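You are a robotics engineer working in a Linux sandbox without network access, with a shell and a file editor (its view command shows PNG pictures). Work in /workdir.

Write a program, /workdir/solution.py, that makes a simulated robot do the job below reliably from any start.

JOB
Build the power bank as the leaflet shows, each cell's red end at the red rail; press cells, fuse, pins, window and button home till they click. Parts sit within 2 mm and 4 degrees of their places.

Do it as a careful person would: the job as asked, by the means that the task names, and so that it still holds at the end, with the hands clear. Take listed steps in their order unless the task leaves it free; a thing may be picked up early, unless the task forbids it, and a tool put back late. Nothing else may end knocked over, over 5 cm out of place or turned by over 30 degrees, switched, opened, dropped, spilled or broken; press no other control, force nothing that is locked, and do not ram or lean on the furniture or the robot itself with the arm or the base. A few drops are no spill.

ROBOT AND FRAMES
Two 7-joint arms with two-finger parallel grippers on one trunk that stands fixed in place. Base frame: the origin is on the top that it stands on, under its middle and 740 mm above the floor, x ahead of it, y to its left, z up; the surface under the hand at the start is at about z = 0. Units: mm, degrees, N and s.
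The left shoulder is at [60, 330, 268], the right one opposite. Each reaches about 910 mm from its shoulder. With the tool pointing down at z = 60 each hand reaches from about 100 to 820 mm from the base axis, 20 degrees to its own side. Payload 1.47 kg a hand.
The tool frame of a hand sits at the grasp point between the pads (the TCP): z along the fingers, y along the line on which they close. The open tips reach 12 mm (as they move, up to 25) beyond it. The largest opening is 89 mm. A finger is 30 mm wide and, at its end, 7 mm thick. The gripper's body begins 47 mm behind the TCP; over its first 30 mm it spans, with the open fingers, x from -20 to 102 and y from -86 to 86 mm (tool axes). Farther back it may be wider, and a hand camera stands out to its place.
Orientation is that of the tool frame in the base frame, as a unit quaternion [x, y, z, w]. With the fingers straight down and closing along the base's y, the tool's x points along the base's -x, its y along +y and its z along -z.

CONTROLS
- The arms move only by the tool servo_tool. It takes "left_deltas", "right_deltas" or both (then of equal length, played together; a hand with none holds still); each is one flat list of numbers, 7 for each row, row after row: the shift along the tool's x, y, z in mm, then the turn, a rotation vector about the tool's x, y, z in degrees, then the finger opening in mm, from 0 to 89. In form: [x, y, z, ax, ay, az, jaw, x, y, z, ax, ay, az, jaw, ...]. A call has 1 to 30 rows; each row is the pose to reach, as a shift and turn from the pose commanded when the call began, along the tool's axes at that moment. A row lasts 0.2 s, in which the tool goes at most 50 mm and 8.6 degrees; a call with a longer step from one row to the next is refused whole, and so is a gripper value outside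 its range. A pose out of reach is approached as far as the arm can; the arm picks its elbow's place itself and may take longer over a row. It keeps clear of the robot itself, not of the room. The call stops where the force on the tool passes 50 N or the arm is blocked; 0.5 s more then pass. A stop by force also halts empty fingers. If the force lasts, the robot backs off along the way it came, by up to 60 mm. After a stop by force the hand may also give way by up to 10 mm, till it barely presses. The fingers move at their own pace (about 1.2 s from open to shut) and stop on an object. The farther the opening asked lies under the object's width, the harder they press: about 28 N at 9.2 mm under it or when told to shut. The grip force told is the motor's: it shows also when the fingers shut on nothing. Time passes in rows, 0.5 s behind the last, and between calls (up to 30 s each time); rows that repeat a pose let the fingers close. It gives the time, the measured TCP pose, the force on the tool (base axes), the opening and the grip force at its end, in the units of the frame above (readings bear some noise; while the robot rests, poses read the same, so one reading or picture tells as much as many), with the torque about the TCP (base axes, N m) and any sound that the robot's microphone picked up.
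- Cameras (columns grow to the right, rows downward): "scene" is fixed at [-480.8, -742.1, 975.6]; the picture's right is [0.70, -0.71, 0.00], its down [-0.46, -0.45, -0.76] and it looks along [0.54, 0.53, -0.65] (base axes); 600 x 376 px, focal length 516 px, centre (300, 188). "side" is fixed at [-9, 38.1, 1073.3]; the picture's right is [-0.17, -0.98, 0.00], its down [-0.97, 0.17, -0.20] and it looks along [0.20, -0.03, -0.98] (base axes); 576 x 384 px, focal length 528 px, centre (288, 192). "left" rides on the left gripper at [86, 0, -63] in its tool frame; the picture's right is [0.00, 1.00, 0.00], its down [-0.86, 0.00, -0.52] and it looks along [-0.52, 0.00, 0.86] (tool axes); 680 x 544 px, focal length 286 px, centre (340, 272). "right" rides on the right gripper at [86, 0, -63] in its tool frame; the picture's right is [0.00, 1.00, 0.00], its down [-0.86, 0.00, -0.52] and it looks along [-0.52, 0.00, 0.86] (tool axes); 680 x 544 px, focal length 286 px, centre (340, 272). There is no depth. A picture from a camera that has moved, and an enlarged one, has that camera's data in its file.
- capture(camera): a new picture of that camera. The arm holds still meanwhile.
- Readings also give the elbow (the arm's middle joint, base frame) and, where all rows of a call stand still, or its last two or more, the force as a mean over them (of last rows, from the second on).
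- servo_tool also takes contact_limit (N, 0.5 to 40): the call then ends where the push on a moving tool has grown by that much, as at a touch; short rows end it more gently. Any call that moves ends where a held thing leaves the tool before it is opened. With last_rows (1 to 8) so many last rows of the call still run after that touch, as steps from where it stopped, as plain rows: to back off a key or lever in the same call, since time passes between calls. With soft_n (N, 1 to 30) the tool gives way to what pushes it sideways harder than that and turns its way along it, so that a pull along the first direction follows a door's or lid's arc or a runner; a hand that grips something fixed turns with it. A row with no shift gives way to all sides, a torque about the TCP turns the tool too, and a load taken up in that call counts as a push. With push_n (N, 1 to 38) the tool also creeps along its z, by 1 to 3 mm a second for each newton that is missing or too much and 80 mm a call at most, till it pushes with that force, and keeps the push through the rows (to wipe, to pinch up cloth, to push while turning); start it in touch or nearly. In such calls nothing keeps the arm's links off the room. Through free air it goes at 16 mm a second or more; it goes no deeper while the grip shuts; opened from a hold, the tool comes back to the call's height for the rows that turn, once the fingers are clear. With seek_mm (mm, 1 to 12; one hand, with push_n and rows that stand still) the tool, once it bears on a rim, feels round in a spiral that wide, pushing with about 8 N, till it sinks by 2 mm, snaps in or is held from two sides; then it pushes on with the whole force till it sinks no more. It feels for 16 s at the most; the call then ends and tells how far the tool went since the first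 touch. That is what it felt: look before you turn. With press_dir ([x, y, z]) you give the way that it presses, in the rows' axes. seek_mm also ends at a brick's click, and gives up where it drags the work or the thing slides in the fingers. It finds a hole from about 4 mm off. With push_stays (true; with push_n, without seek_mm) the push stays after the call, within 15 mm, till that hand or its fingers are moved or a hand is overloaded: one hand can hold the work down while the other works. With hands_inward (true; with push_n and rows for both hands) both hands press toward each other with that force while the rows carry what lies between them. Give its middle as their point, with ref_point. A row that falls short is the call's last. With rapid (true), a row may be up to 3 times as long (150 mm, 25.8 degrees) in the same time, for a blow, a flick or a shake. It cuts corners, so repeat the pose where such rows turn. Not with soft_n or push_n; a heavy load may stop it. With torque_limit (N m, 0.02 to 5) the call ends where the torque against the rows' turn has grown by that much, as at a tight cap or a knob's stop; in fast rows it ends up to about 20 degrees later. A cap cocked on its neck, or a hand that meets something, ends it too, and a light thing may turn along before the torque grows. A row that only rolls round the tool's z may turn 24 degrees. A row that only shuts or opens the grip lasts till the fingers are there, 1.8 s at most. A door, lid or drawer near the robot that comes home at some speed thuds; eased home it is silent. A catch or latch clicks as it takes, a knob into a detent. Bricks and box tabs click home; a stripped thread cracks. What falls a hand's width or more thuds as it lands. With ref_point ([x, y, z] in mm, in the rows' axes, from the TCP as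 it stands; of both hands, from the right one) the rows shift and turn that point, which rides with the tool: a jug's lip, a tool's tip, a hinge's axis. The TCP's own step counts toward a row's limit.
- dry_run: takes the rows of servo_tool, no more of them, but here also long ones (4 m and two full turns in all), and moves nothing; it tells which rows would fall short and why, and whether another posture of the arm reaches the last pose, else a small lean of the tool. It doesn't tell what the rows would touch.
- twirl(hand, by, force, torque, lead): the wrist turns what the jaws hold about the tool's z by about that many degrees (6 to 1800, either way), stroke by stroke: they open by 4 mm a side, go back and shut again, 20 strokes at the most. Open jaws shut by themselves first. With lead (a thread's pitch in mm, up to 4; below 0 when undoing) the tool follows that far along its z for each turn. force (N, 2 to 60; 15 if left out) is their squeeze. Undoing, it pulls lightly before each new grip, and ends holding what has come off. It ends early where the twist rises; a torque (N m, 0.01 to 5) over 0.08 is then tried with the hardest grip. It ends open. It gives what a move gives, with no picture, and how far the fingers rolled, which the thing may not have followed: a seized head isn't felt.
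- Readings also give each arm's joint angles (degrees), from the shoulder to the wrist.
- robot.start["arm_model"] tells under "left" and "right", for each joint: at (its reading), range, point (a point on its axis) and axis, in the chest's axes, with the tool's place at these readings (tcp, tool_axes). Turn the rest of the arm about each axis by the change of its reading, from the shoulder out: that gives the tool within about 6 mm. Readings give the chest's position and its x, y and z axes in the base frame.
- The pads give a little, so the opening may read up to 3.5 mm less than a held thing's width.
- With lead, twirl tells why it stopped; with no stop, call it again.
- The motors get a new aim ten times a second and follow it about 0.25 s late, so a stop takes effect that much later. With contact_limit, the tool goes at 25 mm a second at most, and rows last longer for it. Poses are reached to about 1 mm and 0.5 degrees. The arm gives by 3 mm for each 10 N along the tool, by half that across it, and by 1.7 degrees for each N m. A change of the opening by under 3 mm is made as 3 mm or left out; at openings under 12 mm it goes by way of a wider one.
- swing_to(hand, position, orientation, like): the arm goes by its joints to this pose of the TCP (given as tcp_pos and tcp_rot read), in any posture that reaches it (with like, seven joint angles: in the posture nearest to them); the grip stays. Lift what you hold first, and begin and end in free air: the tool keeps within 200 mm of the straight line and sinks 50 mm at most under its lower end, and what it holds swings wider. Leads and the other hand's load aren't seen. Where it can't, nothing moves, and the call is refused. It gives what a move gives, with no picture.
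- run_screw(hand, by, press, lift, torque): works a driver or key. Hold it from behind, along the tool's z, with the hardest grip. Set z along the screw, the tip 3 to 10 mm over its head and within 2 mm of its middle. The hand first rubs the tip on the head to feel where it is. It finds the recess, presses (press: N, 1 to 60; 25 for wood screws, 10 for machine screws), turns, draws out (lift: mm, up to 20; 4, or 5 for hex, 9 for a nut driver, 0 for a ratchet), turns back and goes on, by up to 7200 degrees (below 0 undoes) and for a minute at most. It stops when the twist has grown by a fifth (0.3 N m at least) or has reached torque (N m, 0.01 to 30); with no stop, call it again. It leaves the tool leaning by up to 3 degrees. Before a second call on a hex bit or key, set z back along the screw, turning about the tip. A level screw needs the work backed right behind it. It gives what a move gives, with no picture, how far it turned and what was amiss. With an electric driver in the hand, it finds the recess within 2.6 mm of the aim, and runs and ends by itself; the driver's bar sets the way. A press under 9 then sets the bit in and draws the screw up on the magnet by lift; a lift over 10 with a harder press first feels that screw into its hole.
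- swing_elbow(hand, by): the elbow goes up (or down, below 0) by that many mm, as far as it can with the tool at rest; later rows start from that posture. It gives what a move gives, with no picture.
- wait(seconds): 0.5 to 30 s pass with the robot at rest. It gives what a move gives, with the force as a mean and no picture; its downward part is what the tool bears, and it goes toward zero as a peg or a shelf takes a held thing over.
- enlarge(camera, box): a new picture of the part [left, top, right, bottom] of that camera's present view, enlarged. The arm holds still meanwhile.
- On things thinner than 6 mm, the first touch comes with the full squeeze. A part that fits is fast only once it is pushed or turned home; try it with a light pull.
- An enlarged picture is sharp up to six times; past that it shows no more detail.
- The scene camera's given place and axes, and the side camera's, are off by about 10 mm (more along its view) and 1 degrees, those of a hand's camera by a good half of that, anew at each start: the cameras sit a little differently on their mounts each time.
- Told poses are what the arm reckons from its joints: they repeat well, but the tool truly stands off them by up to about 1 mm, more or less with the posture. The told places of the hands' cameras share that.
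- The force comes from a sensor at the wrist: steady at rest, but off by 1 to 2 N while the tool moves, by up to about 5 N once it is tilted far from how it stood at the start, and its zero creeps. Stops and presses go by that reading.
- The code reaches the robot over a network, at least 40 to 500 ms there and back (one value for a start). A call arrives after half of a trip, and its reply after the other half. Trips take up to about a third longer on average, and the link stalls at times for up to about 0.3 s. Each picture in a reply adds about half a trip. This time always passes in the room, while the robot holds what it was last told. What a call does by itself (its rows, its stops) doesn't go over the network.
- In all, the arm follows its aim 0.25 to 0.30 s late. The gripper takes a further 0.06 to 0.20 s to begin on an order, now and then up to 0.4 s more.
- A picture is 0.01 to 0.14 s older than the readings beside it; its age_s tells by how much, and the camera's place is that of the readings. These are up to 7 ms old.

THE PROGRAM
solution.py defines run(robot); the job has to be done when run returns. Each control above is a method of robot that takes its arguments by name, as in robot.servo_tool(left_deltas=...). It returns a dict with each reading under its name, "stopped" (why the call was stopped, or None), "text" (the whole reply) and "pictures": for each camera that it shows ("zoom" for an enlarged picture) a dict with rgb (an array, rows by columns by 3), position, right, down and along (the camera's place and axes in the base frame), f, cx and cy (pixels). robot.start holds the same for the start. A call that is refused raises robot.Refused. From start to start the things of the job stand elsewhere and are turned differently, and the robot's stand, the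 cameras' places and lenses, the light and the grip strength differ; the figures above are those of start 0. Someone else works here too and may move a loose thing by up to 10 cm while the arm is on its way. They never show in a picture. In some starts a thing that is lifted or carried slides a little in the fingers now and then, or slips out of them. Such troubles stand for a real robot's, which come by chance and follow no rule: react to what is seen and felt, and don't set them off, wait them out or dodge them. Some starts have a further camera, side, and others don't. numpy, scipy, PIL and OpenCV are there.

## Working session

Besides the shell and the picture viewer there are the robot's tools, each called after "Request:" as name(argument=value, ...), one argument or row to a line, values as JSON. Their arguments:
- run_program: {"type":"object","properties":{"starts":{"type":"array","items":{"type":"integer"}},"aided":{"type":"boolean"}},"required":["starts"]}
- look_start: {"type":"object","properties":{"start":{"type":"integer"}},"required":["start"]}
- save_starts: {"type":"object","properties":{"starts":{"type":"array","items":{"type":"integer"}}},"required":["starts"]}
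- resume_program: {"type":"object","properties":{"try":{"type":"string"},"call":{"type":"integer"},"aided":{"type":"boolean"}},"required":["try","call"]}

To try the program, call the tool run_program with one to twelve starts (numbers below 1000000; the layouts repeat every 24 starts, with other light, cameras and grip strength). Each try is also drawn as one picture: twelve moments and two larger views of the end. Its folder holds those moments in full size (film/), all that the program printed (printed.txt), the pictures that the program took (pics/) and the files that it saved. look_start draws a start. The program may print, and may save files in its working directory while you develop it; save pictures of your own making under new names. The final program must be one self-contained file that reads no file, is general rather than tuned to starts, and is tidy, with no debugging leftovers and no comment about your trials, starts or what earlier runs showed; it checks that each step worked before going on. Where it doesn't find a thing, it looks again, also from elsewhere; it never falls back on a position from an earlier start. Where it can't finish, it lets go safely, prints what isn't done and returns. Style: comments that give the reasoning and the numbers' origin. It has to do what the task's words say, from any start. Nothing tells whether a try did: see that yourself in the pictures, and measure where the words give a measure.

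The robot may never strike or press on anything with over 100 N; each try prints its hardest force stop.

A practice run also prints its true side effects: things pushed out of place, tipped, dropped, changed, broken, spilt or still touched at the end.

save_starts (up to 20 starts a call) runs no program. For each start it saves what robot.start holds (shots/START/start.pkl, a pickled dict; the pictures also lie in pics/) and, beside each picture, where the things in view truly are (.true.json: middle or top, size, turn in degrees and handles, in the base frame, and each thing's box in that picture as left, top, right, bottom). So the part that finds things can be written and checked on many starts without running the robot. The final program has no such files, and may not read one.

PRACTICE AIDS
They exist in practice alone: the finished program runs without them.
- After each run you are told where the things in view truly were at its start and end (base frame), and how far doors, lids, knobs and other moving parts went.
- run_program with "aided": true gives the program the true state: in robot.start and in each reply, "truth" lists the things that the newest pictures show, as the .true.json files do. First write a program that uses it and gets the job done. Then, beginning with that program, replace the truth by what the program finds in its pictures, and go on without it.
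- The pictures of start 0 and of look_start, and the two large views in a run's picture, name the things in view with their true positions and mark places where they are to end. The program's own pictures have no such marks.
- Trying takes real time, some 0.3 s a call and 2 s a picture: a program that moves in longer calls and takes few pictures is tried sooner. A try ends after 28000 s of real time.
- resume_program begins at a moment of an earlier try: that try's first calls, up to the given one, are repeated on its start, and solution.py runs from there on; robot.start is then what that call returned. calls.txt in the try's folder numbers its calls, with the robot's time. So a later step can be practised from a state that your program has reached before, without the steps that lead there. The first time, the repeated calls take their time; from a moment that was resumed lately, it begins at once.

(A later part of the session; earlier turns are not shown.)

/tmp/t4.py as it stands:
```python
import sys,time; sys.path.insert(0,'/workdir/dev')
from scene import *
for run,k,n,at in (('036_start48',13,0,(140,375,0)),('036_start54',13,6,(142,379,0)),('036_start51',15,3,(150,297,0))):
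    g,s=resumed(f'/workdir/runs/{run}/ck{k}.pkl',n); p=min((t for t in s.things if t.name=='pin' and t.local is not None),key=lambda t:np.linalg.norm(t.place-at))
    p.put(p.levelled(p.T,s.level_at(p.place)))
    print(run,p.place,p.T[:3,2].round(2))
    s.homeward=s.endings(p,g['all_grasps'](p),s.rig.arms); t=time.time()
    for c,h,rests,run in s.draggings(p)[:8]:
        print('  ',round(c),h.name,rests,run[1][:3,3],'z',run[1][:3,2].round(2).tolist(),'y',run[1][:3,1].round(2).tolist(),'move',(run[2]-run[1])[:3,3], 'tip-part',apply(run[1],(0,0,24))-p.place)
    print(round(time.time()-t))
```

```bash
cd /workdir; export OMP_NUM_THREADS=1 OPENBLAS_NUM_THREADS=1; echo 'import resource; print(resource.getrusage(0).ru_maxrss//1000)' >> /tmp/t4.py; timeout 570 python3 /tmp/t4.py 2>&1 | cut -c1-170
```

```text
036_start48 [138.04 375.63   6.83] [0.49 0.87 0.  ]
   202 left False [160.67 364.35  29.35] z [-0.72, -0.01, -0.69] y [-0.01, 1.0, 0.0] move [-31.5   54.56   0.  ] tip-part [  5.31 -11.54   5.9 ]
   215 left False [160.67 364.35  29.35] z [-0.72, -0.01, -0.69] y [-0.01, 1.0, 0.0] move [-25.5   44.17   0.  ] tip-part [  5.31 -11.54   5.9 ]
   218 left False [141.14 398.87  31.61] z [-0.62, 0.01, -0.79] y [-0.01, -1.0, 0.0] move [ 19.5  -33.77   0.  ] tip-part [-11.77  23.42   5.94]
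   230 left False [160.67 364.35  29.35] z [-0.72, -0.01, -0.69] y [-0.01, 1.0, 0.0] move [-19.5   33.77   0.  ] tip-part [  5.31 -11.54   5.9 ]
   231 left False [141.14 398.87  31.61] z [-0.62, 0.01, -0.79] y [-0.01, -1.0, 0.0] move [ 31.5  -54.56   0.  ] tip-part [-11.77  23.42   5.94]
   233 left False [141.14 398.87  31.61] z [-0.62, 0.01, -0.79] y [-0.01, -1.0, 0.0] move [ 25.5  -44.17   0.  ] tip-part [-11.77  23.42   5.94]
   238 left False [159.59 366.9   30.27] z [-0.65, -0.17, -0.74] y [-0.25, 0.97, 0.0] move [-13.5   23.38   0.  ] tip-part [  5.88 -12.84   5.73]
   241 left False [162.63 370.32  29.56] z [-0.72, -0.19, -0.67] y [-0.25, 0.97, 0.0] move [-7.5  12.99  0.  ] tip-part [ 7.42 -9.83  6.59]
15
036_start54 [142.85 379.75   6.82] [-0.61 -0.8   0.  ]
   159 left False [140.3  395.22  29.31] z [-0.64, -0.04, -0.77] y [0.06, -1.0, 0.0] move [ 31.5  -54.56   0.  ] tip-part [-17.87  14.61   4.03]
   183 left False [140.3  395.22  29.31] z [-0.64, -0.04, -0.77] y [0.06, -1.0, 0.0] move [ 25.5  -44.17   0.  ] tip-part [-17.87  14.61   4.03]
   208 left False [160.21 364.1   30.76] z [-0.71, -0.1, -0.7] y [-0.15, 0.99, 0.0] move [-25.5   44.17   0.  ] tip-part [  0.37 -18.16   7.17]
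   213 left False [140.3  395.22  29.31] z [-0.64, -0.04, -0.77] y [0.06, -1.0, 0.0] move [ 19.5  -33.77   0.  ] tip-part [-17.87  14.61   4.03]
   217 left False [160.21 364.1   30.76] z [-0.71, -0.1, -0.7] y [-0.15, 0.99, 0.0] move [-19.5   33.77   0.  ] tip-part [  0.37 -18.16   7.17]
   224 left False [160.76 364.64  29.56] z [-0.72, -0.19, -0.67] y [-0.25, 0.97, 0.0] move [-13.5   23.38   0.  ] tip-part [  0.74 -19.63   6.59]
   230 left False [160.76 364.64  29.56] z [-0.72, -0.19, -0.67] y [-0.25, 0.97, 0.0] move [-7.5  12.99  0.  ] tip-part [  0.74 -19.63   6.59]
   233 left False [140.3  395.22  29.31] z [-0.64, -0.04, -0.77] y [0.06, -1.0, 0.0] move [ 13.5  -23.38   0.  ] tip-part [-17.87  14.61   4.03]
16
036_start51 [149.2  297.56  10.81] [0.96 0.27 0.  ]
   131 left False [166.35 315.32  38.73] z [-0.67, 0.14, -0.73] y [0.2, 0.98, 0.0] move [  0. -63.   0.] tip-part [ 1.09 21.09 10.39]
   133 right False [166.35 315.32  38.73] z [-0.67, 0.14, -0.73] y [0.2, 0.98, 0.0] move [  0. -63.   0.] tip-part [ 1.09 21.09 10.39]
   148 left False [166.35 315.32  38.73] z [-0.67, 0.14, -0.73] y [0.2, 0.98, 0.0] move [  0. -51.   0.] tip-part [ 1.09 21.09 10.39]
   149 right False [166.35 315.32  38.73] z [-0.67, 0.14, -0.73] y [0.2, 0.98, 0.0] move [  0. -51.   0.] tip-part [ 1.09 21.09 10.39]
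   173 left False [166.35 315.32  38.73] z [-0.67, 0.14, -0.73] y [0.2, 0.98, 0.0] move [  0. -39.   0.] tip-part [ 1.09 21.09 10.39]
   174 left False [175.59 309.51  37.68] z [-0.71, 0.19, -0.68] y [0.26, 0.97, 0.0] move [-31.5  -54.56   0.  ] tip-part [ 9.4  16.56 10.56]
   174 right False [166.35 315.32  38.73] z [-0.67, 0.14, -0.73] y [0.2, 0.98, 0.0] move [  0. -39.   0.] tip-part [ 1.09 21.09 10.39]
   176 right False [175.59 309.51  37.68] z [-0.71, 0.19, -0.68] y [0.26, 0.97, 0.0] move [-31.5  -54.56   0.  ] tip-part [ 9.4  16.56 10.56]
11
231
```

```bash
cd /workdir; wc -l dev/*.py solution.py; ls runs | tail -8; cat dev/mk.py; cat dev/dry.py
```

```text
   449 dev/arm.py
    45 dev/ba.py
    24 dev/ba2.py
    37 dev/base.py
     7 dev/build.py
    31 dev/col.py
    21 dev/drift.py
    62 dev/drive.py
    53 dev/dry.py
    51 dev/dv.py
     8 dev/ed.py
   109 dev/eye.py
    27 dev/fake.py
   347 dev/find.py
    11 dev/geo.py
   255 dev/grip.py
    14 dev/hs.py
   729 dev/job.py
   173 dev/kin.py
    18 dev/lay.py
    22 dev/m2.py
    11 dev/m3.py
    24 dev/m4.py
     6 dev/m5.py
    37 dev/m6.py
    15 dev/m7.py
    20 dev/m8.py
    25 dev/m9.py
    24 dev/m_case.py
    42 dev/m_fing.py
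    19 dev/m_joint.py
    36 dev/m_parts.py
    56 dev/meas.py
    14 dev/mk.py
     6 dev/mkx.py
     8 dev/mo.py
    12 dev/mont.py
    38 dev/ov.py
    15 dev/park.py
    13 dev/r1.py
    28 dev/scene.py
    96 dev/shapes.py
    22 dev/sm.py
    14 dev/t1.py
    17 dev/t2.py
    23 dev/tf.py
    18 dev/tg.py
    15 dev/top.py
    28 dev/util.py
    13 dev/vf.py
   372 dev/vis.py
    24 dev/wm.py
    39 dev/x1.py
    33 dev/x2.py
    25 dev/x3.py
    37 dev/x4.py
    13 dev/x5.py
  2619 solution.py
  6350 total
032_start9
033_start47
034_start47
035_start47
036_start48
036_start51
036_start54
036_start56
# mk.py [stop] [checkpoint file]
import sys,re,pickle
out=''
for f in 'kin vis arm shapes eye find grip job util drive'.split():
    out+=re.sub(r'#IMPORTS.*?#END\n','',open(f'/workdir/dev/{f}.py').read(),flags=re.S)+'\n\n'
if len(sys.argv)>1: out=out.replace('STOP = 99','STOP = '+sys.argv[1])
if len(sys.argv)>2:
    ck=pickle.load(open(sys.argv[2],'rb')); print('resume at call',ck['calls'],'step',ck['k'])
    import numpy as np
    for p in ck['start']['pictures'].values(): p['rgb']=np.zeros((544,680,0),np.uint8)
    out=out.replace('RESUME = None','RESUME = '+repr(pickle.dumps(ck)))
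import os
out=out.replace('DROPS = 0.0','DROPS = '+os.environ.get('DROPS','0.0'))
open('/workdir/solution.py','w').write(out)
import sys,os,time,traceback,re
from fake import *
def one(n):
    d=f'/tmp/dry/{n}'; os.makedirs(d,exist_ok=True); os.chdir(d)
    g={}; exec(compile(open(os.environ.get('SOL','/workdir/solution.py')).read(),'/workdir/solution.py','exec'),g)
    robot=Fake(n); J=g['Job']; H=g['Hand']
    class P:
        screens=property(lambda s:[1,2])
    J.check_hold=J.sight_case=J.hover=lambda *a,**k:None; J.at_home=lambda *a:1; P.name='p000'
    g['match']=lambda solids,poses,*a,**k:[(1,poses[0])]; P.T=np.eye(4); g['fit']=lambda solids,T,*a,**k:(T,1.0); g['agreement']=lambda *a,**k:[0.9]; H.picture=lambda h,*a:(lambda p:(setattr(p,'eye',(h.T@h.mount)[:3,3]),p)[1])(P())
    def survey(s,stray=0,wanted=None):
        if s.seats or s.case.local is not None: return
        s.leaflet=pickle.load(open(f'/workdir/dev/found/leaf{n}.pkl','rb'))
        for t,(name,T) in zip(s.things,pickle.load(open(f'/workdir/dev/found/{n}.pkl','rb'))):
            low=apply(T,t.points)[:,2].min(); t.put(T)
            if 'tray' in name or name=='case': t.put(t.levelled(T,0)); continue
            on=np.isfinite(g['depth_to']([(x.solids,x.T) for x in s.trays],t.place+100*EZ,-EZ[None])[0])
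            lv=min([l for l in t.levels if (l>0)==on] or t.levels,key=lambda l:abs(l-low))
            if name=='pad': lv=11
            F=t.levelled(T,lv)
            if angle_between(F,T)>(8 if name in('pin','button') else 12): F=shift(z=max(0,-low))@T
            t.put(F)
    J.calibrate=lambda s:[h.park() for h in s.rig.arms]; J.survey=survey
    def inspect(s,part): s.close_ups(part.place,max(part.radius+10,42))
    J.inspect=inspect
    co=J.close_on; W=[0]
    def close_on(s,part,hand,width,local,rough=False): W[0]=width; co(s,part,hand,width,local,rough); W[0]=0
    J.close_on=close_on
    st=robot.servo_tool; held={}
    def servo(**k):
        r=st(**k)
        for h in('left','right'):
            if h+'_deltas' in k:
                j=k[h+'_deltas'][6]
                if W[0] and j<W[0]: held[h]=W[0]
                if j>held.get(h,0): held[h]=0
                r[h+'_finger_gap']=max(j,held.get(h,0)-0.5)
        r['text']='heard: snap' if r['left_finger_gap']==0 or r['right_finger_gap']==0 else ''; return r
    robot.servo_tool=servo
    sw=robot.swing_to; ns=[0]
    def swing(**k): ns[0]+=1; return sw(**k)
    robot.swing_to=swing
    g['builtins']=type('B',(),{'print':staticmethod(lambda *a,**k:print(*a,**k) if 'file' in k else 0)})
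    t0=time.time(); g['run'](robot); log=open('log.txt').read()
    out=''
    for block in log.split('==== ')[1:]:
        name=block.split()[1]; pl=re.findall(r"plan \[\(([\d.]+), '(.)",block); pr=re.findall(r'proceed (.)',block)+['R']*block.count('ROUGH')+['D']*block.count('\ndrag ')+['C']*block.count('\nmove case')+['P']*block.count('PARK OFF')+['N']*block.count('NOWAY')
        out+=name[:3]+':'+''.join(f'{h}{float(c):.0f}' for c,h in pl)+''.join(pr).replace('i','')+('!' if 'FAILED' in block else '')+' '
    err=re.findall(r'\n(\w*(?:Error|Failed|NoWay).*)',log)
    print(n,out,err or '','swings',ns[0],'dry',log.count('   dry '),'t',round(time.time()-t0),set(re.findall('FAILED (.*)',log)) or '',flush=True)
if __name__=='__main__':
    from multiprocessing import Pool
    with Pool(2,maxtasksperchild=1) as p: p.map(one,[int(a) for a in sys.argv[1:]],1)
```

```bash
cd /workdir; python3 dev/mk.py; cd dev; export OMP_NUM_THREADS=1 OPENBLAS_NUM_THREADS=1; timeout 550 python3 dry.py 1 2 0 3
```

```text
2 boa:r80l19pN tor:r28 fus:r67h cel:l18 cel:l12 cel:l13 cel:l9 cel:l10 cel:l12 pad:l18 pad:l52 lid:r11 pin:l55h pin:r17 pin:r105l55ph pin:r55h win:l22 but:l17 end:   swings 117 dry 15 t 102 
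1 boa:l9r99l19pCN tor:r30 fus:r68h cel:l12 cel:l14 cel:l12 cel:l11 cel:l10 cel:l10 pad:l18 pad:l56 lid:r12 pin:r75r41ph pin:l98l51ph pin:r74r43ph pin:r56h win:r42 but:l14 end:   swings 137 dry 7 t 117 
0 boa:l18r29C tor:r72r21p fus:l110l58ph cel:l14 cel:l14 cel:l11 cel:l13 cel:r21 cel:l13 pad:l58 pad:l21 lid:l12 pin:r17 pin:r98r42hR pin:l135l39hR pin:l66r41ph win:l26 but:l7 end:   swings 140 dry 10 t 158 
3 boa:r23 tor:r43 fus:r68h cel:l11 cel:r65l14p cel:l13 cel:l11 cel:l10 cel:l10 pad:l57 pad:l20N lid:l12 pin:r103r51ph pin:r77l43phD pin:r78l43ph pin:r80r43phN win:l45 but:l16 end:   swings 142 dry 18 t 148 
```

```bash
cd /workdir; cat dev/job.py
```

```text
#IMPORTS
from grip import *
#END

ORDER = ['board', 'torch', 'fuse'] + 6 * ['cell'] + 2 * ['pad'] + ['lid'] + 4 * ['pin'] + ['window', 'button']      # the leaflet's
HAND_OVER, PUT_DOWN = 15.0, 50.0                                    # what these detours cost, beside the grasps' costs
PEEK = 14.0                                                         # so much wider the fingers stand till the camera has seen the part
NUDGES = [(0, 0), (0, 0), (0.7, 0), (-0.7, 0), (0, 0.7), (0, -0.7), (1.2, 0), (-1.2, 0)]     # mm beside a home, for one try after another
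# The sides that a part may turn up when it is put down, if not just its top; from the slanted ones it keels over.
RESTS = {'pin': [(1, 0, 0), (-1, 0, 0), (1.2, 0, 1), (-1.2, 0, 1)], 'button': [(1, 0, 0), (-1, 0, 0), (1.2, 0, 1), (-1.2, 0, 1)],
         'cell': [(1, 0, 0), (-1, 0, 0)], 'fuse': [(0, 1, 0), (0, -1, 0), (0, 1.2, 1), (0, -1.2, 1)]}

# A grasp on a lying part, the tool's pose for it, and its pose at the part's home if it goes straight there.
Plan = namedtuple('Plan', 'cost hand width local tool end rough', defaults=(False,))


def holds(hand, width):
    """Whether the fingers stand as they do on a grip of that width; the pads may give a little."""
    return width - 2.5 < hand.gap < width + 1.2


def capsized(part, up):
    """By how many degrees a part that has to stand upright before it is taken is off that, with this side of it up."""
    return 0.0 if part.name in RESTS else np.degrees(np.arccos(np.clip(up[2], -1, 1)))


def cramped(T):
    """By how many mm the homes of a case at T are nearer to the mast's bar or an arm's foot than an upright hand allows."""
    spots = apply(inv(T), [(55, 0, 0), (60, 330, 0), (60, -330, 0)])[:, :2]
    return ((112, 125, 125) - np.linalg.norm(np.maximum(np.abs(spots) - CORNERS[-1], 0), axis=1)).max()


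class Job(Bench):
    """Builds the power bank."""

    def __init__(self, robot):
        super().__init__(robot)
        self.seats = {}                                             # the parts that are in, and their poses in the case
        self.tried_case = np.eye(4)                                 # where the case was at the last attempt to move it
        self.width = 0.0                                            # of the grip on the part that is held
        self.homeward = {}                                          # for each hand, its ways to set in the part that is next
        self.lay = UP                                               # the side that this part had up when it was taken
        self.put_downs = 0                                          # how often it has been put down

    # ---- planning

    def obstacles(self, part):
        """All that the fingers must keep clear of."""
        return self.known(part) + ARM_FEET + WALL + [(LEAFLET, self.leaflet)]

    def walls(self, part):
        """What stands in the way of a part that lies down: the obstacles without the trays' floors."""
        return [(solids[solids in (PARTS_TRAY, LID_TRAY):], T) for solids, T in self.obstacles(part)]

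    def efforts(self, hand, runs, **how):
        """How hard it is for the hand to go through each of these runs of poses; inf where it can't."""
        best = np.full(len(runs), np.inf)
        for first in range(0, len(runs), 40):
            cost, run, _ = hand.postures(runs[first:first + 40], tries=12, **{'other': np.array(PARKED[hand.other.name]), **how})
            np.minimum.at(best, first + run, 0.1 * cost)
        return best

    def in_reach(self, hand, ways):
        """The ways that this hand can go, with its effort added to their costs."""
        found = []
        for width in {w.grasps.width for w in ways}:
            these = sorted((w for w in ways if w.grasps.width == width), key=lambda w: w.costs.min())[:120]
            tools, picking = [w.tools[w.costs.argmin()] for w in these], these[0].home is None
            runs = [run_to(T) if picking else [shift(z=50) @ T, T] for T in tools]
            efforts = self.efforts(hand, runs, jaw=opening(width))
            found += [w._replace(costs=w.costs + effort) for w, effort in zip(these, efforts) if np.isfinite(effort)]
        return found

    def homes(self, part):
        """The homes that are still free for such a part."""
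        taken = [seat for other, seat in self.seats.items() if other.name == part.name]
        return [home for home in FITTINGS[part.name].homes if all(distance(home, seat) > 1 for seat in taken)]

    def endings(self, part, choice, hands):
        """For each of these hands, the ways to set the part into the case by these grasps. Any corner will do for a
        pin; cells and pads go in one beside the other."""
        homes = self.homes(part)[:4 if part.name == 'pin' else 1]
        ways = placings(part, choice, self.case.T, homes, self.known(part) + ARM_FEET)
        return {hand: self.in_reach(hand, ways) for hand in hands}

    def takings(self, part, giver, grasps):
        """The grasps by which the other hand can take the part over from these and set it in, with each pair's cost."""
        return [(end.grasps, HAND_OVER + end.costs + end.grasps.costs + sharing(grasps, end.grasps))
                for end in self.homeward[giver.other] if gives(part, grasps) and upright(end.grasps)]

    def plans(self, part, choice, detour):
        """The plans for taking up the part where it lies by these grasps, the best first. detour: the cost of putting it
        down again; for that, a capsized part is best taken from as near its top as can be."""
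        useful = [grasps for grasps in choice if np.isfinite(detour) or gives(part, grasps)
                  or any(end.grasps is grasps for ends in self.homeward.values() for end in ends)]
        picks, plans = pickings(part, useful, self.obstacles(part)), []
        for hand in self.rig.arms:
            for pick in self.in_reach(hand, picks):
                grasps = pick.grasps
                onward = [(detour + 0.5 * capsized(part, -grasps.local[0, 2, :3]), None)]
                onward += [(end.costs, end) for end in self.homeward[hand] if end.grasps is grasps]
                onward += [(costs.min(axis=1), None) for _, costs in self.takings(part, hand, grasps)]
                costs, end = min(((pick.costs + costs, end) for costs, end in onward), key=lambda option: option[0].min())
                k = costs.argmin()
                if np.isfinite(costs[k]):
                    luck = self.random.uniform(0, 8 * part.misses)  # after a miss another grasp should get its turn
                    plans.append(Plan(costs[k] + luck, hand, grasps.width, grasps.local[k], pick.tools[k], end and end.tools[k], grasps.rough))
        return sorted(plans, key=lambda plan: plan.cost)

    def outlook(self, part, T, detour=np.inf):
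        """What it would cost to bring the part home if it lay at T."""
        before = part.hand, part.local
        part.put(T)
        plans = self.plans(part, all_grasps(part), detour)
        part.hand, part.local = before
        return plans[0].cost if plans else 3 * PUT_DOWN + 0.5 * capsized(part, T[2, :3])

    def set_out(self, part, plans):
        """Bring a hand over the part by the best plan that there is a way for. A posture from which the part can be
        carried home in a straight line comes first: that is low and gentle, and a swing is neither."""
        options = []
        for plan in plans[:10]:
            run = run_to(plan.tool)
            options.append((plan.cost + 4, plan, run))
            if plan.end is not None:
                run = run + [between(run[0], shift(z=50) @ plan.end, share) for share in np.linspace(0, 1, 8)]
                if np.isfinite(self.efforts(plan.hand, [run], jaw=opening(plan.width))[0]):
                    options.append((plan.cost, plan, run))
        options.sort(key=lambda option: option[0])
        print('plan', [(round(float(c), 1), p.hand.name, round(float(p.width), 1), len(r)) for c, p, r in options[:5]], 'picks', len(plans), {h.name: len(e) for h, e in self.homeward.items()})  #DEV
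        for _, plan, run in options[:8]:
            with contextlib.suppress(NoWay):
                plan.hand.other.park()
                plan.hand.rise()
                plan.hand.set_jaw(opening(plan.width))
                plan.hand.travel(run)
                return plan
        raise NoWay(f'no hand can get at the {part.name}')

    # ---- taking and letting go

    def note(self, what, hand):  #DEV
        brief(self.rig.reply, hand.name, f'{what} #{self.rig.calls}')  #DEV

    def close_on(self, part, hand, width, local, rough=False):
        """Shut the hand on the part, which it then holds about as planned: the pads centre it and square it up."""
        truly = inv(hand.T) @ part.T
        hand.set_jaw(max(width - 3, 0) if part.name == 'pad' else 0)
        self.note('closed', hand)  #DEV
        if not (3.5 < hand.gap < width + 1.2 if rough else holds(hand, width)):
            hand.set_jaw(opening(width))
            raise Failed(f'the {hand.name} hand missed the {part.name}')
        off = apply(truly, part.middle * (0, 0, 1)) - apply(local, part.middle * (0, 0, 1))
        part.hand, part.local, self.width = hand, shift(off[0], 0, off[2]) @ local, width
        hand.load = spheres_round(part)

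    def let_go(self, part):
        hand = part.hand
        part.put(part.T)
        hand.load = []
        hand.set_jaw(opening(self.width))
        self.note('let go', hand)  #DEV
        hand.rise()

    def approach(self, hand, T, short=1.5, step=8.0):
        """Go to T, ready to stop at a touch; whether it got to within so many mm."""
        hand.line(T, step=step, contact_limit=5)
        self.note(f'approach {(inv(T) @ hand.T)[:3, 3]}', hand)  #DEV
        return distance(hand.T, T) < short

    def hover(self, part, hand):
        """Place the part once more from the posture in which the hand will meet it: the arm's errors differ with that."""
        pic, known = hand.picture(around(apply(part.T, part.points), 8)), self.known(part)
        prior = stiffness((0.8, 0.8, 0.4), np.array((0.5, 0.5, 1.5)) / (1 + part.radius / 50))
        merit, T = part.judge(part.T, [pic], prior, known, (2.5, 1.5, 0.8, 0.5))
        print('hover', part.name, round(merit, 2), offset_of(T, part.T) * (1, 1, 1, 57, 57, 57), 'lean', np.degrees(np.arccos(min(1, -hand.T[2, 2]))).round(), pic.name[:4])  #DEV
        if merit < SURE:
            raise Failed(f'the {part.name} is not under the hand')
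        part.put(T)

    def take(self, part, plans):
        """Close a hand on a lying part by one of these plans; whether it has a true grasp rather than a rough one."""
        TAG[0] = 'pick_' + part.name  #DEV
        _, hand, width, local, tool, end, rough = self.set_out(part, plans)
        print('grasp', hand.name, width, local[:3, 3], local[:3, 2], 'ROUGH' * rough)  #DEV
        part.put(tool @ local)                                      # a round part is turned about its axis to suit the grasp
        hand.open_wide([opening(width) + PEEK])
        self.hover(part, hand)
        # A grasp that isn't the last may be as deep as the fingers get, which counts for much on a thin part.
        (high, tool), deeper = run_to(part.T @ inv(local)), 1.2 if end is None else 0
        hand.line(high @ shift(z=3), jaw=opening(width))
        if not (self.approach(hand, tool @ shift(z=-9)) and self.approach(hand, tool @ shift(z=deeper), 1.5 + deeper, step=3)):
            hand.line(high)
            raise Failed(f'the fingers met something at the {part.name}')
        self.close_on(part, hand, width, local, rough)
        return not rough

    def pick(self, part, plans):
        """Take a part up. It is put down again at once if its pose in the fingers is unsure, and so is a lid that lay on
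        the case: what is under it has to be looked at."""
        ready = not (part is self.lid and self.covered())
        ready &= self.take(part, plans)
        self.lay, hand = part.T[2, :3], part.hand
        hand.lift(15, step=6)
        hand.rise()
        part.misses = 0
        if not ready:
            self.put_down(part)

    def strokes(self, part, rests, tools, costs, steps):
        """From these poses of the shut hand on or behind a part: for every third of the steps, the cheapest way to take it
        that far, as (which step, cost, hand, tool poses)."""
        things, costs, tightest = self.obstacles(part), costs + 10 * (1 + tools[:, 2, 2]), np.zeros(len(costs))
        for k, step in enumerate(steps):
            move, ok = step + 3 * unit(steps[-1]) * (k and not rests), np.isfinite(costs + tightest)
            if not ok.any():
                return
            tightest[ok] = np.maximum(tightest[ok], crowding(shift(*move - rests * EZ) @ tools[ok], 0, things))
            sums = costs + tightest / 2
            best = [i for i in np.argsort(sums)[:25] if np.isfinite(sums[i])]
            if best and k in range(3, len(steps), 3):
                runs = [[*run_to(tools[i]), shift(*move) @ tools[i]] for i in best]
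                for hand in self.rig.arms:
                    totals = sums[best] + self.efforts(hand, runs, jaw=0)
                    if np.isfinite(totals.min()):
                        yield k, totals.min(), hand, runs[totals.argmin()]

    def draggings(self, part):
        """The ways to move a part along the table with the shut fingers, from behind or resting on it, as
        (cost, hand, whether they rest on it, tool poses), best first. It should end in the open, far from the arms' feet."""
        walls, skin, on_top, options = self.walls(part), apply(part.T, part.skin), pressings(part), []
        for angle in range(0, 360, 30):
            steps = np.arange(0, 61, 4)[:, None] * turn(EZ, angle)[:, 0]
            room = gaps(skin + steps[:, None] + 0.7 * EZ, walls, 25)
            steps = steps[np.logical_and.accumulate((room > np.minimum(room[:, :1], 0.5) - 0.8).all(axis=0))]
            if len(steps) <= 3:
                continue
            found = [(rests, *stroke) for rests, starts in ((True, on_top), (False, pushings(part, angle, self.random)))
                     for stroke in self.strokes(part, rests, *starts, steps)]
            for k in {stroke[1] for stroke in found}:
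                T = shift(*steps[k]) @ part.T
                after = self.outlook(part, T, PUT_DOWN) - room[:, k].min() + 2 * max(125 - np.linalg.norm(FEET - T[:3, 3], axis=1).min(), 0)
                after += 0.1 * k + self.random.uniform(0, 5 * part.misses)
                options += [(cost + after, hand, rests, run) for rests, end, cost, hand, run in found if end == k]
        return sorted(options, key=lambda option: option[0])

    def drag(self, part, options):
        """Move a part that no grasp gets at into the open."""
        TAG[0] = 'drag_' + part.name  #DEV
        for _, hand, rests, run in options[:8]:
            with contextlib.suppress(NoWay):
                hand.other.park()
                hand.rise()
< truncated lines 254-438 >
....inspect(case)

    def sight_case(self, pic, near=False):
        """Set the case's pose right by this picture. It is light, and every push shifts it by some mm. A near picture
        shows too little of it to tell more than a fine shift."""
        case, known = self.case, self.known(self.case)
        if near:
            merit, T = case.judge(case.T, [pic], stiffness((0.6, 0.6, 0.3), 0.05), known)
        else:
            poses = [case.T @ spin(EZ, a) for a in (0, -2, 2)]
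            starts = case.T, match(case.solids, poses, [pic], lattice(9, 1.5), 1.5, known)[0][1]
            merit, T = max((case.judge(T, [pic], stiffness((3, 3, 0.8), (0.15, 0.15, 2)), known) for T in starts), key=lambda f: f[0])
        print('case', 'near' * near, round(merit, 2), (offset_of(T, case.T) * (1, 1, 1, 57, 57, 57))[[0, 1, 2, 5]], pic.name[:4])  #DEV
        if merit < (0.3 if near else SURE):
            raise Failed('the case is not where it was')
        case.put(T)

    def bear_down(self, hand, goal, force):
        """Lower the hand to the goal, or till a part clicks or pushes back with that force, and ease off there.
        The arm gives sideways under a load, so each step takes back how far it has slid and yields to the drag."""
        clicks, idle = self.rig.clicks, hand.read('force')
        self.approach(hand, goal, step=2.5)
        for _ in range(24 if force else 0):
            push, missing = hand.read('force') - idle, (goal - hand.T)[:3, 3]
            print('   push', -missing, push)  #DEV
            if self.rig.clicks > clicks or push[2] > force or missing[2] > -0.7:
                break
            dx, dy, _ = 0.7 * missing + 0.1 * push
            hand.servo([shift(dx, dy, -1.5) @ hand.aim], bearing=True)
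        deepest = hand.T
        for _ in range(5):
            push = hand.read('force') - idle
            if push[2] < 3:
                break
            hand.servo([shift(*push * (0.15, 0.15, 0.4)) @ hand.aim], bearing=True)        # the arm's own give
            print('   ease', (hand.T - deepest)[:3, 3], (hand.aim - hand.T)[:3, 3], hand.read('force') - idle)  #DEV
        hand.aim = hand.T
        return deepest

    def install(self, part, seat, drop):
        """Carry the part over its home, look at both in one picture, and set it in."""
        hand, fitting = part.hand, FITTINGS[part.name]
        TAG[0] = 'set_' + part.name  #DEV

        def tool(height):
            return self.case.T @ shift(z=height) @ seat @ inv(part.local)

        hand.other.park()
        high = self.above(hand, tool(0))
        aside = self.case.T[:3, 1] * 95 * np.sign(self.case.T[:3, 1] @ (1, hand.chain.side, 0)) * (part.name == 'lid')    # it would hide the case
        hand.travel_any([[shift(*side * aside) @ high, high, tool(drop)] for side in ((1, -1, 0.5, -0.5) if aside.any() else (0,))])
        pic = hand.picture(around(np.vstack([apply(t.T, t.points) for t in (self.case, part)]), 8))
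        self.check_hold(part, pic)
        self.sight_case(pic)
        hand.line(self.above(hand, tool(0)))
        clicks = self.rig.clicks
        for nudge in NUDGES:
            if not self.approach(hand, tool(fitting.entry + 6)):
                raise Failed(f'the {part.name} met something over the case')
            pic = hand.picture(around(apply(part.T, part.points), 22))
            self.check_hold(part, pic)
            if part.name != 'lid':
                self.sight_case(pic, near=True)
            aside = shift(*self.case.T[:3, :2] @ nudge)
            hand.line(aside @ tool(fitting.entry + 2.5))
            deepest = self.bear_down(hand, aside @ tool(drop if drop else -1), fitting.force)
            over = (inv(self.case.T) @ deepest @ part.local - seat)[:3, 3]
            print('set', part.name, 'nudge', nudge, 'drop', round(drop, 1), 'over', over)  #DEV
            if self.rig.clicks > clicks or over[2] < max(drop + 1.2, fitting.sunk):
                break
            hand.line(shift(z=fitting.entry + 5 - over[2]) @ hand.aim)
        else:
            raise Failed(f'the {part.name} does not go in')
        self.let_go(part)
        part.clicked = self.rig.clicks > clicks
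        self.finish(part, seat, hand)

    def press(self, part, seat, hand):
        """Press the part with the shut finger tips, which stand side by side along the case. Returns the hand that did."""
        x, y, z = seat[:3, 3]
        outward = 2 * np.sign(x) * (part.name == 'pin')             # the lid's side is higher than the pin
        top = (x + outward, y, z + FITTINGS[part.name].top + tip_reach(0))
        runs = [run_to(self.case.T @ pose(down(yaw), top)) for yaw in (90, -90)]
        efforts = np.array([self.efforts(h, runs, jaw=0) for h in (hand, hand.other)]) + [[0], [20]]
        hand, (high, tool) = (hand, hand.other)[efforts.argmin() // 2], runs[efforts.argmin() % 2]
        hand.other.park()
        hand.set_jaw(0)
        hand.travel([high, tool])
        hand.line(shift(z=FITTINGS[part.name].entry + 5) @ tool)
        self.bear_down(hand, shift(z=-2.5) @ tool, 32)
        hand.line(shift(z=8) @ hand.aim, step=8)
        hand.rise()
        return hand

    def at_home(self, part, seat, pics, height=0.0):
        """How well the pictures show the part at its seat, or up to that high over it."""
        known = self.known(part)
        starts = [self.case.T @ shift(z=z) @ seat for z in np.arange(0, height + 1, 2)]
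        merit, T = max((part.judge(T, pics, stiffness(0.5, 1.5), known, (1.5, 1, 0.6, 0.5)) for T in starts), key=lambda f: f[0])
        print('home', part.name, round(merit, 2), offset_of(inv(self.case.T) @ T, seat) * (1, 1, 1, 57, 57, 57), pics[-1].name[:4])  #DEV
        return merit

    def review(self, part, seat, hand, height=0.0):
        """Look whether a part that was let go is at its seat: from where the hand is and, if in doubt, from two sides."""
        TAG[0] = 'ver_' + part.name  #DEV
        part.put(self.case.T @ seat)
        hand.open_wide()
        pic = hand.picture(around(apply(self.case.T, self.case.points), 8))
        if part.name != 'lid':                                      # it hides the case
            self.sight_case(pic)
        if self.at_home(part, seat, [pic], height) < GOOD and self.at_home(part, seat, self.close_ups(part.place, part.radius + 20), height) < GOOD - 0.1:
            raise Failed(f'the {part.name} is not at its place')

    def finish(self, part, seat, hand):
        """See that the part sits right, and press it till it clicks if it is of that kind."""
        fitting = FITTINGS[part.name]
        for _ in range(3):
            if part.clicked or not fitting.top:
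                break
            self.review(part, seat, hand, fitting.sunk)
            clicks = self.rig.clicks
            hand = self.press(part, seat, hand)
            part.clicked = self.rig.clicks > clicks
        if fitting.top and not part.clicked:
            raise Failed(f'the {part.name} does not click')
        self.review(part, seat, hand)
        self.seat(part, seat)

    def seat_under(self, part):
        """The free home that a part has fallen into, so that at most it needs pressing; or None."""
        fitting, points = FITTINGS[part.name], apply(inv(self.case.T) @ part.T, part.points)
        aside, above = (2.5, fitting.sunk) if fitting.top else (1.7, 1.7)
        for seat in [home @ spin(EZ, angle) for home in self.homes(part) for angle in range(0, 360, part.period or 4)]:
            off = points - apply(seat, part.points)
            if np.linalg.norm(off[:, :2], axis=1).max() < aside and off[:, 2].max() < above and part is not self.lid:
                return seat
        return None

    def seat(self, part, seat):
        """Count the part as a piece of the case or, with no seat, as a loose thing again."""
        if seat is None:
            part.put(self.case.T @ self.seats.pop(part))
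            self.things.append(part)
        else:
            self.seats[part] = seat
            self.things.remove(part)
        self.case.solids = CASE + [s.placed(T, 1.0 if p.name == 'lid' else 0.3) for p, T in self.seats.items() for s in p.solids]

    def audit(self):
        """Before the lid hides them: see that the parts that only lie in the case are still at their places."""
        TAG[0] = 'audit'  #DEV
        pics = self.close_ups(self.case.place, 90)
        self.sight_case(pics[-1])
        for part, seat in list(self.seats.items()):
            if not FITTINGS[part.name].top:
                self.seat(part, None)
                if self.at_home(part, seat, pics) < GOOD and self.at_home(part, seat, self.close_ups(part.place, part.radius + 20)) < GOOD - 0.1:
                    raise Failed(f'the {part.name} has left its place')
                self.seat(part, seat)

    # ---- the whole job

    def proceed(self, part):
        """With the part in a hand: set it in, or else hand it over, or else put it down to take it anew."""
        hand, held = part.hand, Grasps(self.width, part.local[None], np.zeros(1))
        ends = sorted(self.endings(part, [held], [hand])[hand], key=lambda end: end.costs[0])[:3]
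        takings = sorted(self.takings(part, hand, held), key=lambda taking: taking[1].min())[:2]
        options = [(end.costs[0], self.install, (end.home, end.drops[0])) for end in ends]
        options += [(costs.min(), self.hand_over, (grasps.width, grasps.local[costs.argmin()])) for grasps, costs in takings]
        options.append((PUT_DOWN * (1 + self.put_downs), self.put_down, ()))
        for cost, step, arguments in sorted(options, key=lambda option: option[0]):
            if np.isfinite(cost) and part.hand is hand:
                print('proceed', step.__name__, round(cost, 1))  #DEV
                with contextlib.suppress(NoWay):
                    return step(part, *arguments)
        raise Failed(f'there is no way on with the {part.name}')

    def missing(self):
        """The names of the parts that aren't in yet, in their order."""
        names = list(ORDER)
        for part in self.seats:
            names.remove(part.name)
        return names

    def fetch(self, part):
        """Take the part up, by a rough grasp if no true one gets at it, or else drag it into the open."""
        self.homeward = self.endings(part, all_grasps(part), self.rig.arms)
        if not any(self.homeward.values()):
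            raise NoWay(f'no hand can bring the {part.name} home')
        detour = PUT_DOWN * (1 + self.put_downs)
        plans = self.plans(part, all_grasps(part), detour)
        if not plans or plans[0].cost > 2 * PUT_DOWN or part.misses > 1:
            plans = sorted(plans + self.plans(part, rough_grasps(part, self.random), detour), key=lambda plan: plan.cost)
        part.misses += 1
        if (not plans or part.misses % 5 == 0) and (options := self.draggings(part)):      # four misses: grasps won't do
            self.drag(part, options)
        else:
            self.pick(part, plans)
            part.tries = -1                                         # once it is in the open, it keeps its turn

    def advance(self):
        """Do the next thing that brings a part nearer to its home."""
        if self.case.local is None:
            raise Failed('the case is not to be seen')
        for part in self.things:
            if part.hand:
                return self.proceed(part)
        name = self.missing()[0]
        if cramped(self.case.T) > 0 and distance(self.case.T, self.tried_case) > 20:
            self.tried_case = self.case.T
            self.move_case()
        seen = [thing for thing in self.things if thing.name == name and thing.local is not None]
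        if not seen:
            raise Failed(f'no {name} is to be seen')
        if name == 'lid' and not self.covered():
            self.audit()
        part = min(seen, key=lambda thing: (not self.over_case(thing.place), thing.tries))     # what fell on the case is in the way
        part.tries += 1
        self.inspect(part)
        seat = self.seat_under(part)
        if seat is not None and (part.clicked or part.misses % 3 < 2):
            print('IN SEAT', part.name)  #DEV
            part.misses += 1
            return self.finish(part, seat, min(self.rig.arms, key=lambda hand: hand.parked))
        self.fetch(part)

    def recover(self, slipped, failures):
        """Empty the hands, lift them clear and find out anew where things are. What fell is first sought where it fell."""
        for part in self.things:
            if part.hand and part.hand.load:
                self.put_down(part)
            elif part.hand:
                hand = part.hand
                part.lose()
                hand.set_jaw(opening(self.width))
        for hand in self.rig.arms:
            hand.rise()
        name = self.missing()[0]
        lost = [part for part in self.things if part.name == name and part.local is None and part.last is not None]
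        if slipped and self.case.local is not None and all([self.hunt(part, part.last) for part in lost]):
            return
        self.survey(min(20 * failures, 50), name)
        for part in lost:
            places = [part.last + self.random.normal(0, min(12 * failures, 50), 3)]
            places += [apply(self.case.T, (x, 0, 0)) for x in (-55, 55) if failures and self.case.local is not None]
            for place in places:
                if part.local is None:
                    self.hunt(part, place)

    def fit_next(self):
        """Bring one more part to its home, whatever it takes. Slips come by chance, and don't count as failures."""
        self.put_downs, failures, trouble, count = 0, 0, None, len(self.seats)
        for _ in range(70):
            try:
                if trouble:
                    self.recover(isinstance(trouble, Slipped), max(failures - 1, 0))
                trouble = None
                self.advance()
            except Failed as failure:
                print('SLIPPED' if isinstance(failure, Slipped) else 'FAILED', failure, self.rig.calls)  #DEV
                trouble, failures = failure, failures + (not isinstance(failure, Slipped))
                if failures > 10:
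                    raise
            if len(self.seats) > count:
                return
        raise Failed('no headway')

    def build(self):
        self.calibrate()
        self.survey()
        while self.missing():
            self.fit_next()

    def leave(self):
        """Lay down what is still held, and take both hands away from the work."""
        for part in 3 * self.things:
            if part.hand and part.hand.load:
                with contextlib.suppress(Failed):
                    self.put_down(part)
        for hand in self.rig.arms:
            with contextlib.suppress(Failed):
                hand.park()


def run(robot):
    job = Job(robot)
    try:
        job.build()
    except Failed as failure:
        print(f"Not finished, as {failure}. Not fitted: {', '.join(job.missing())}.")
    finally:
        job.leave()
```

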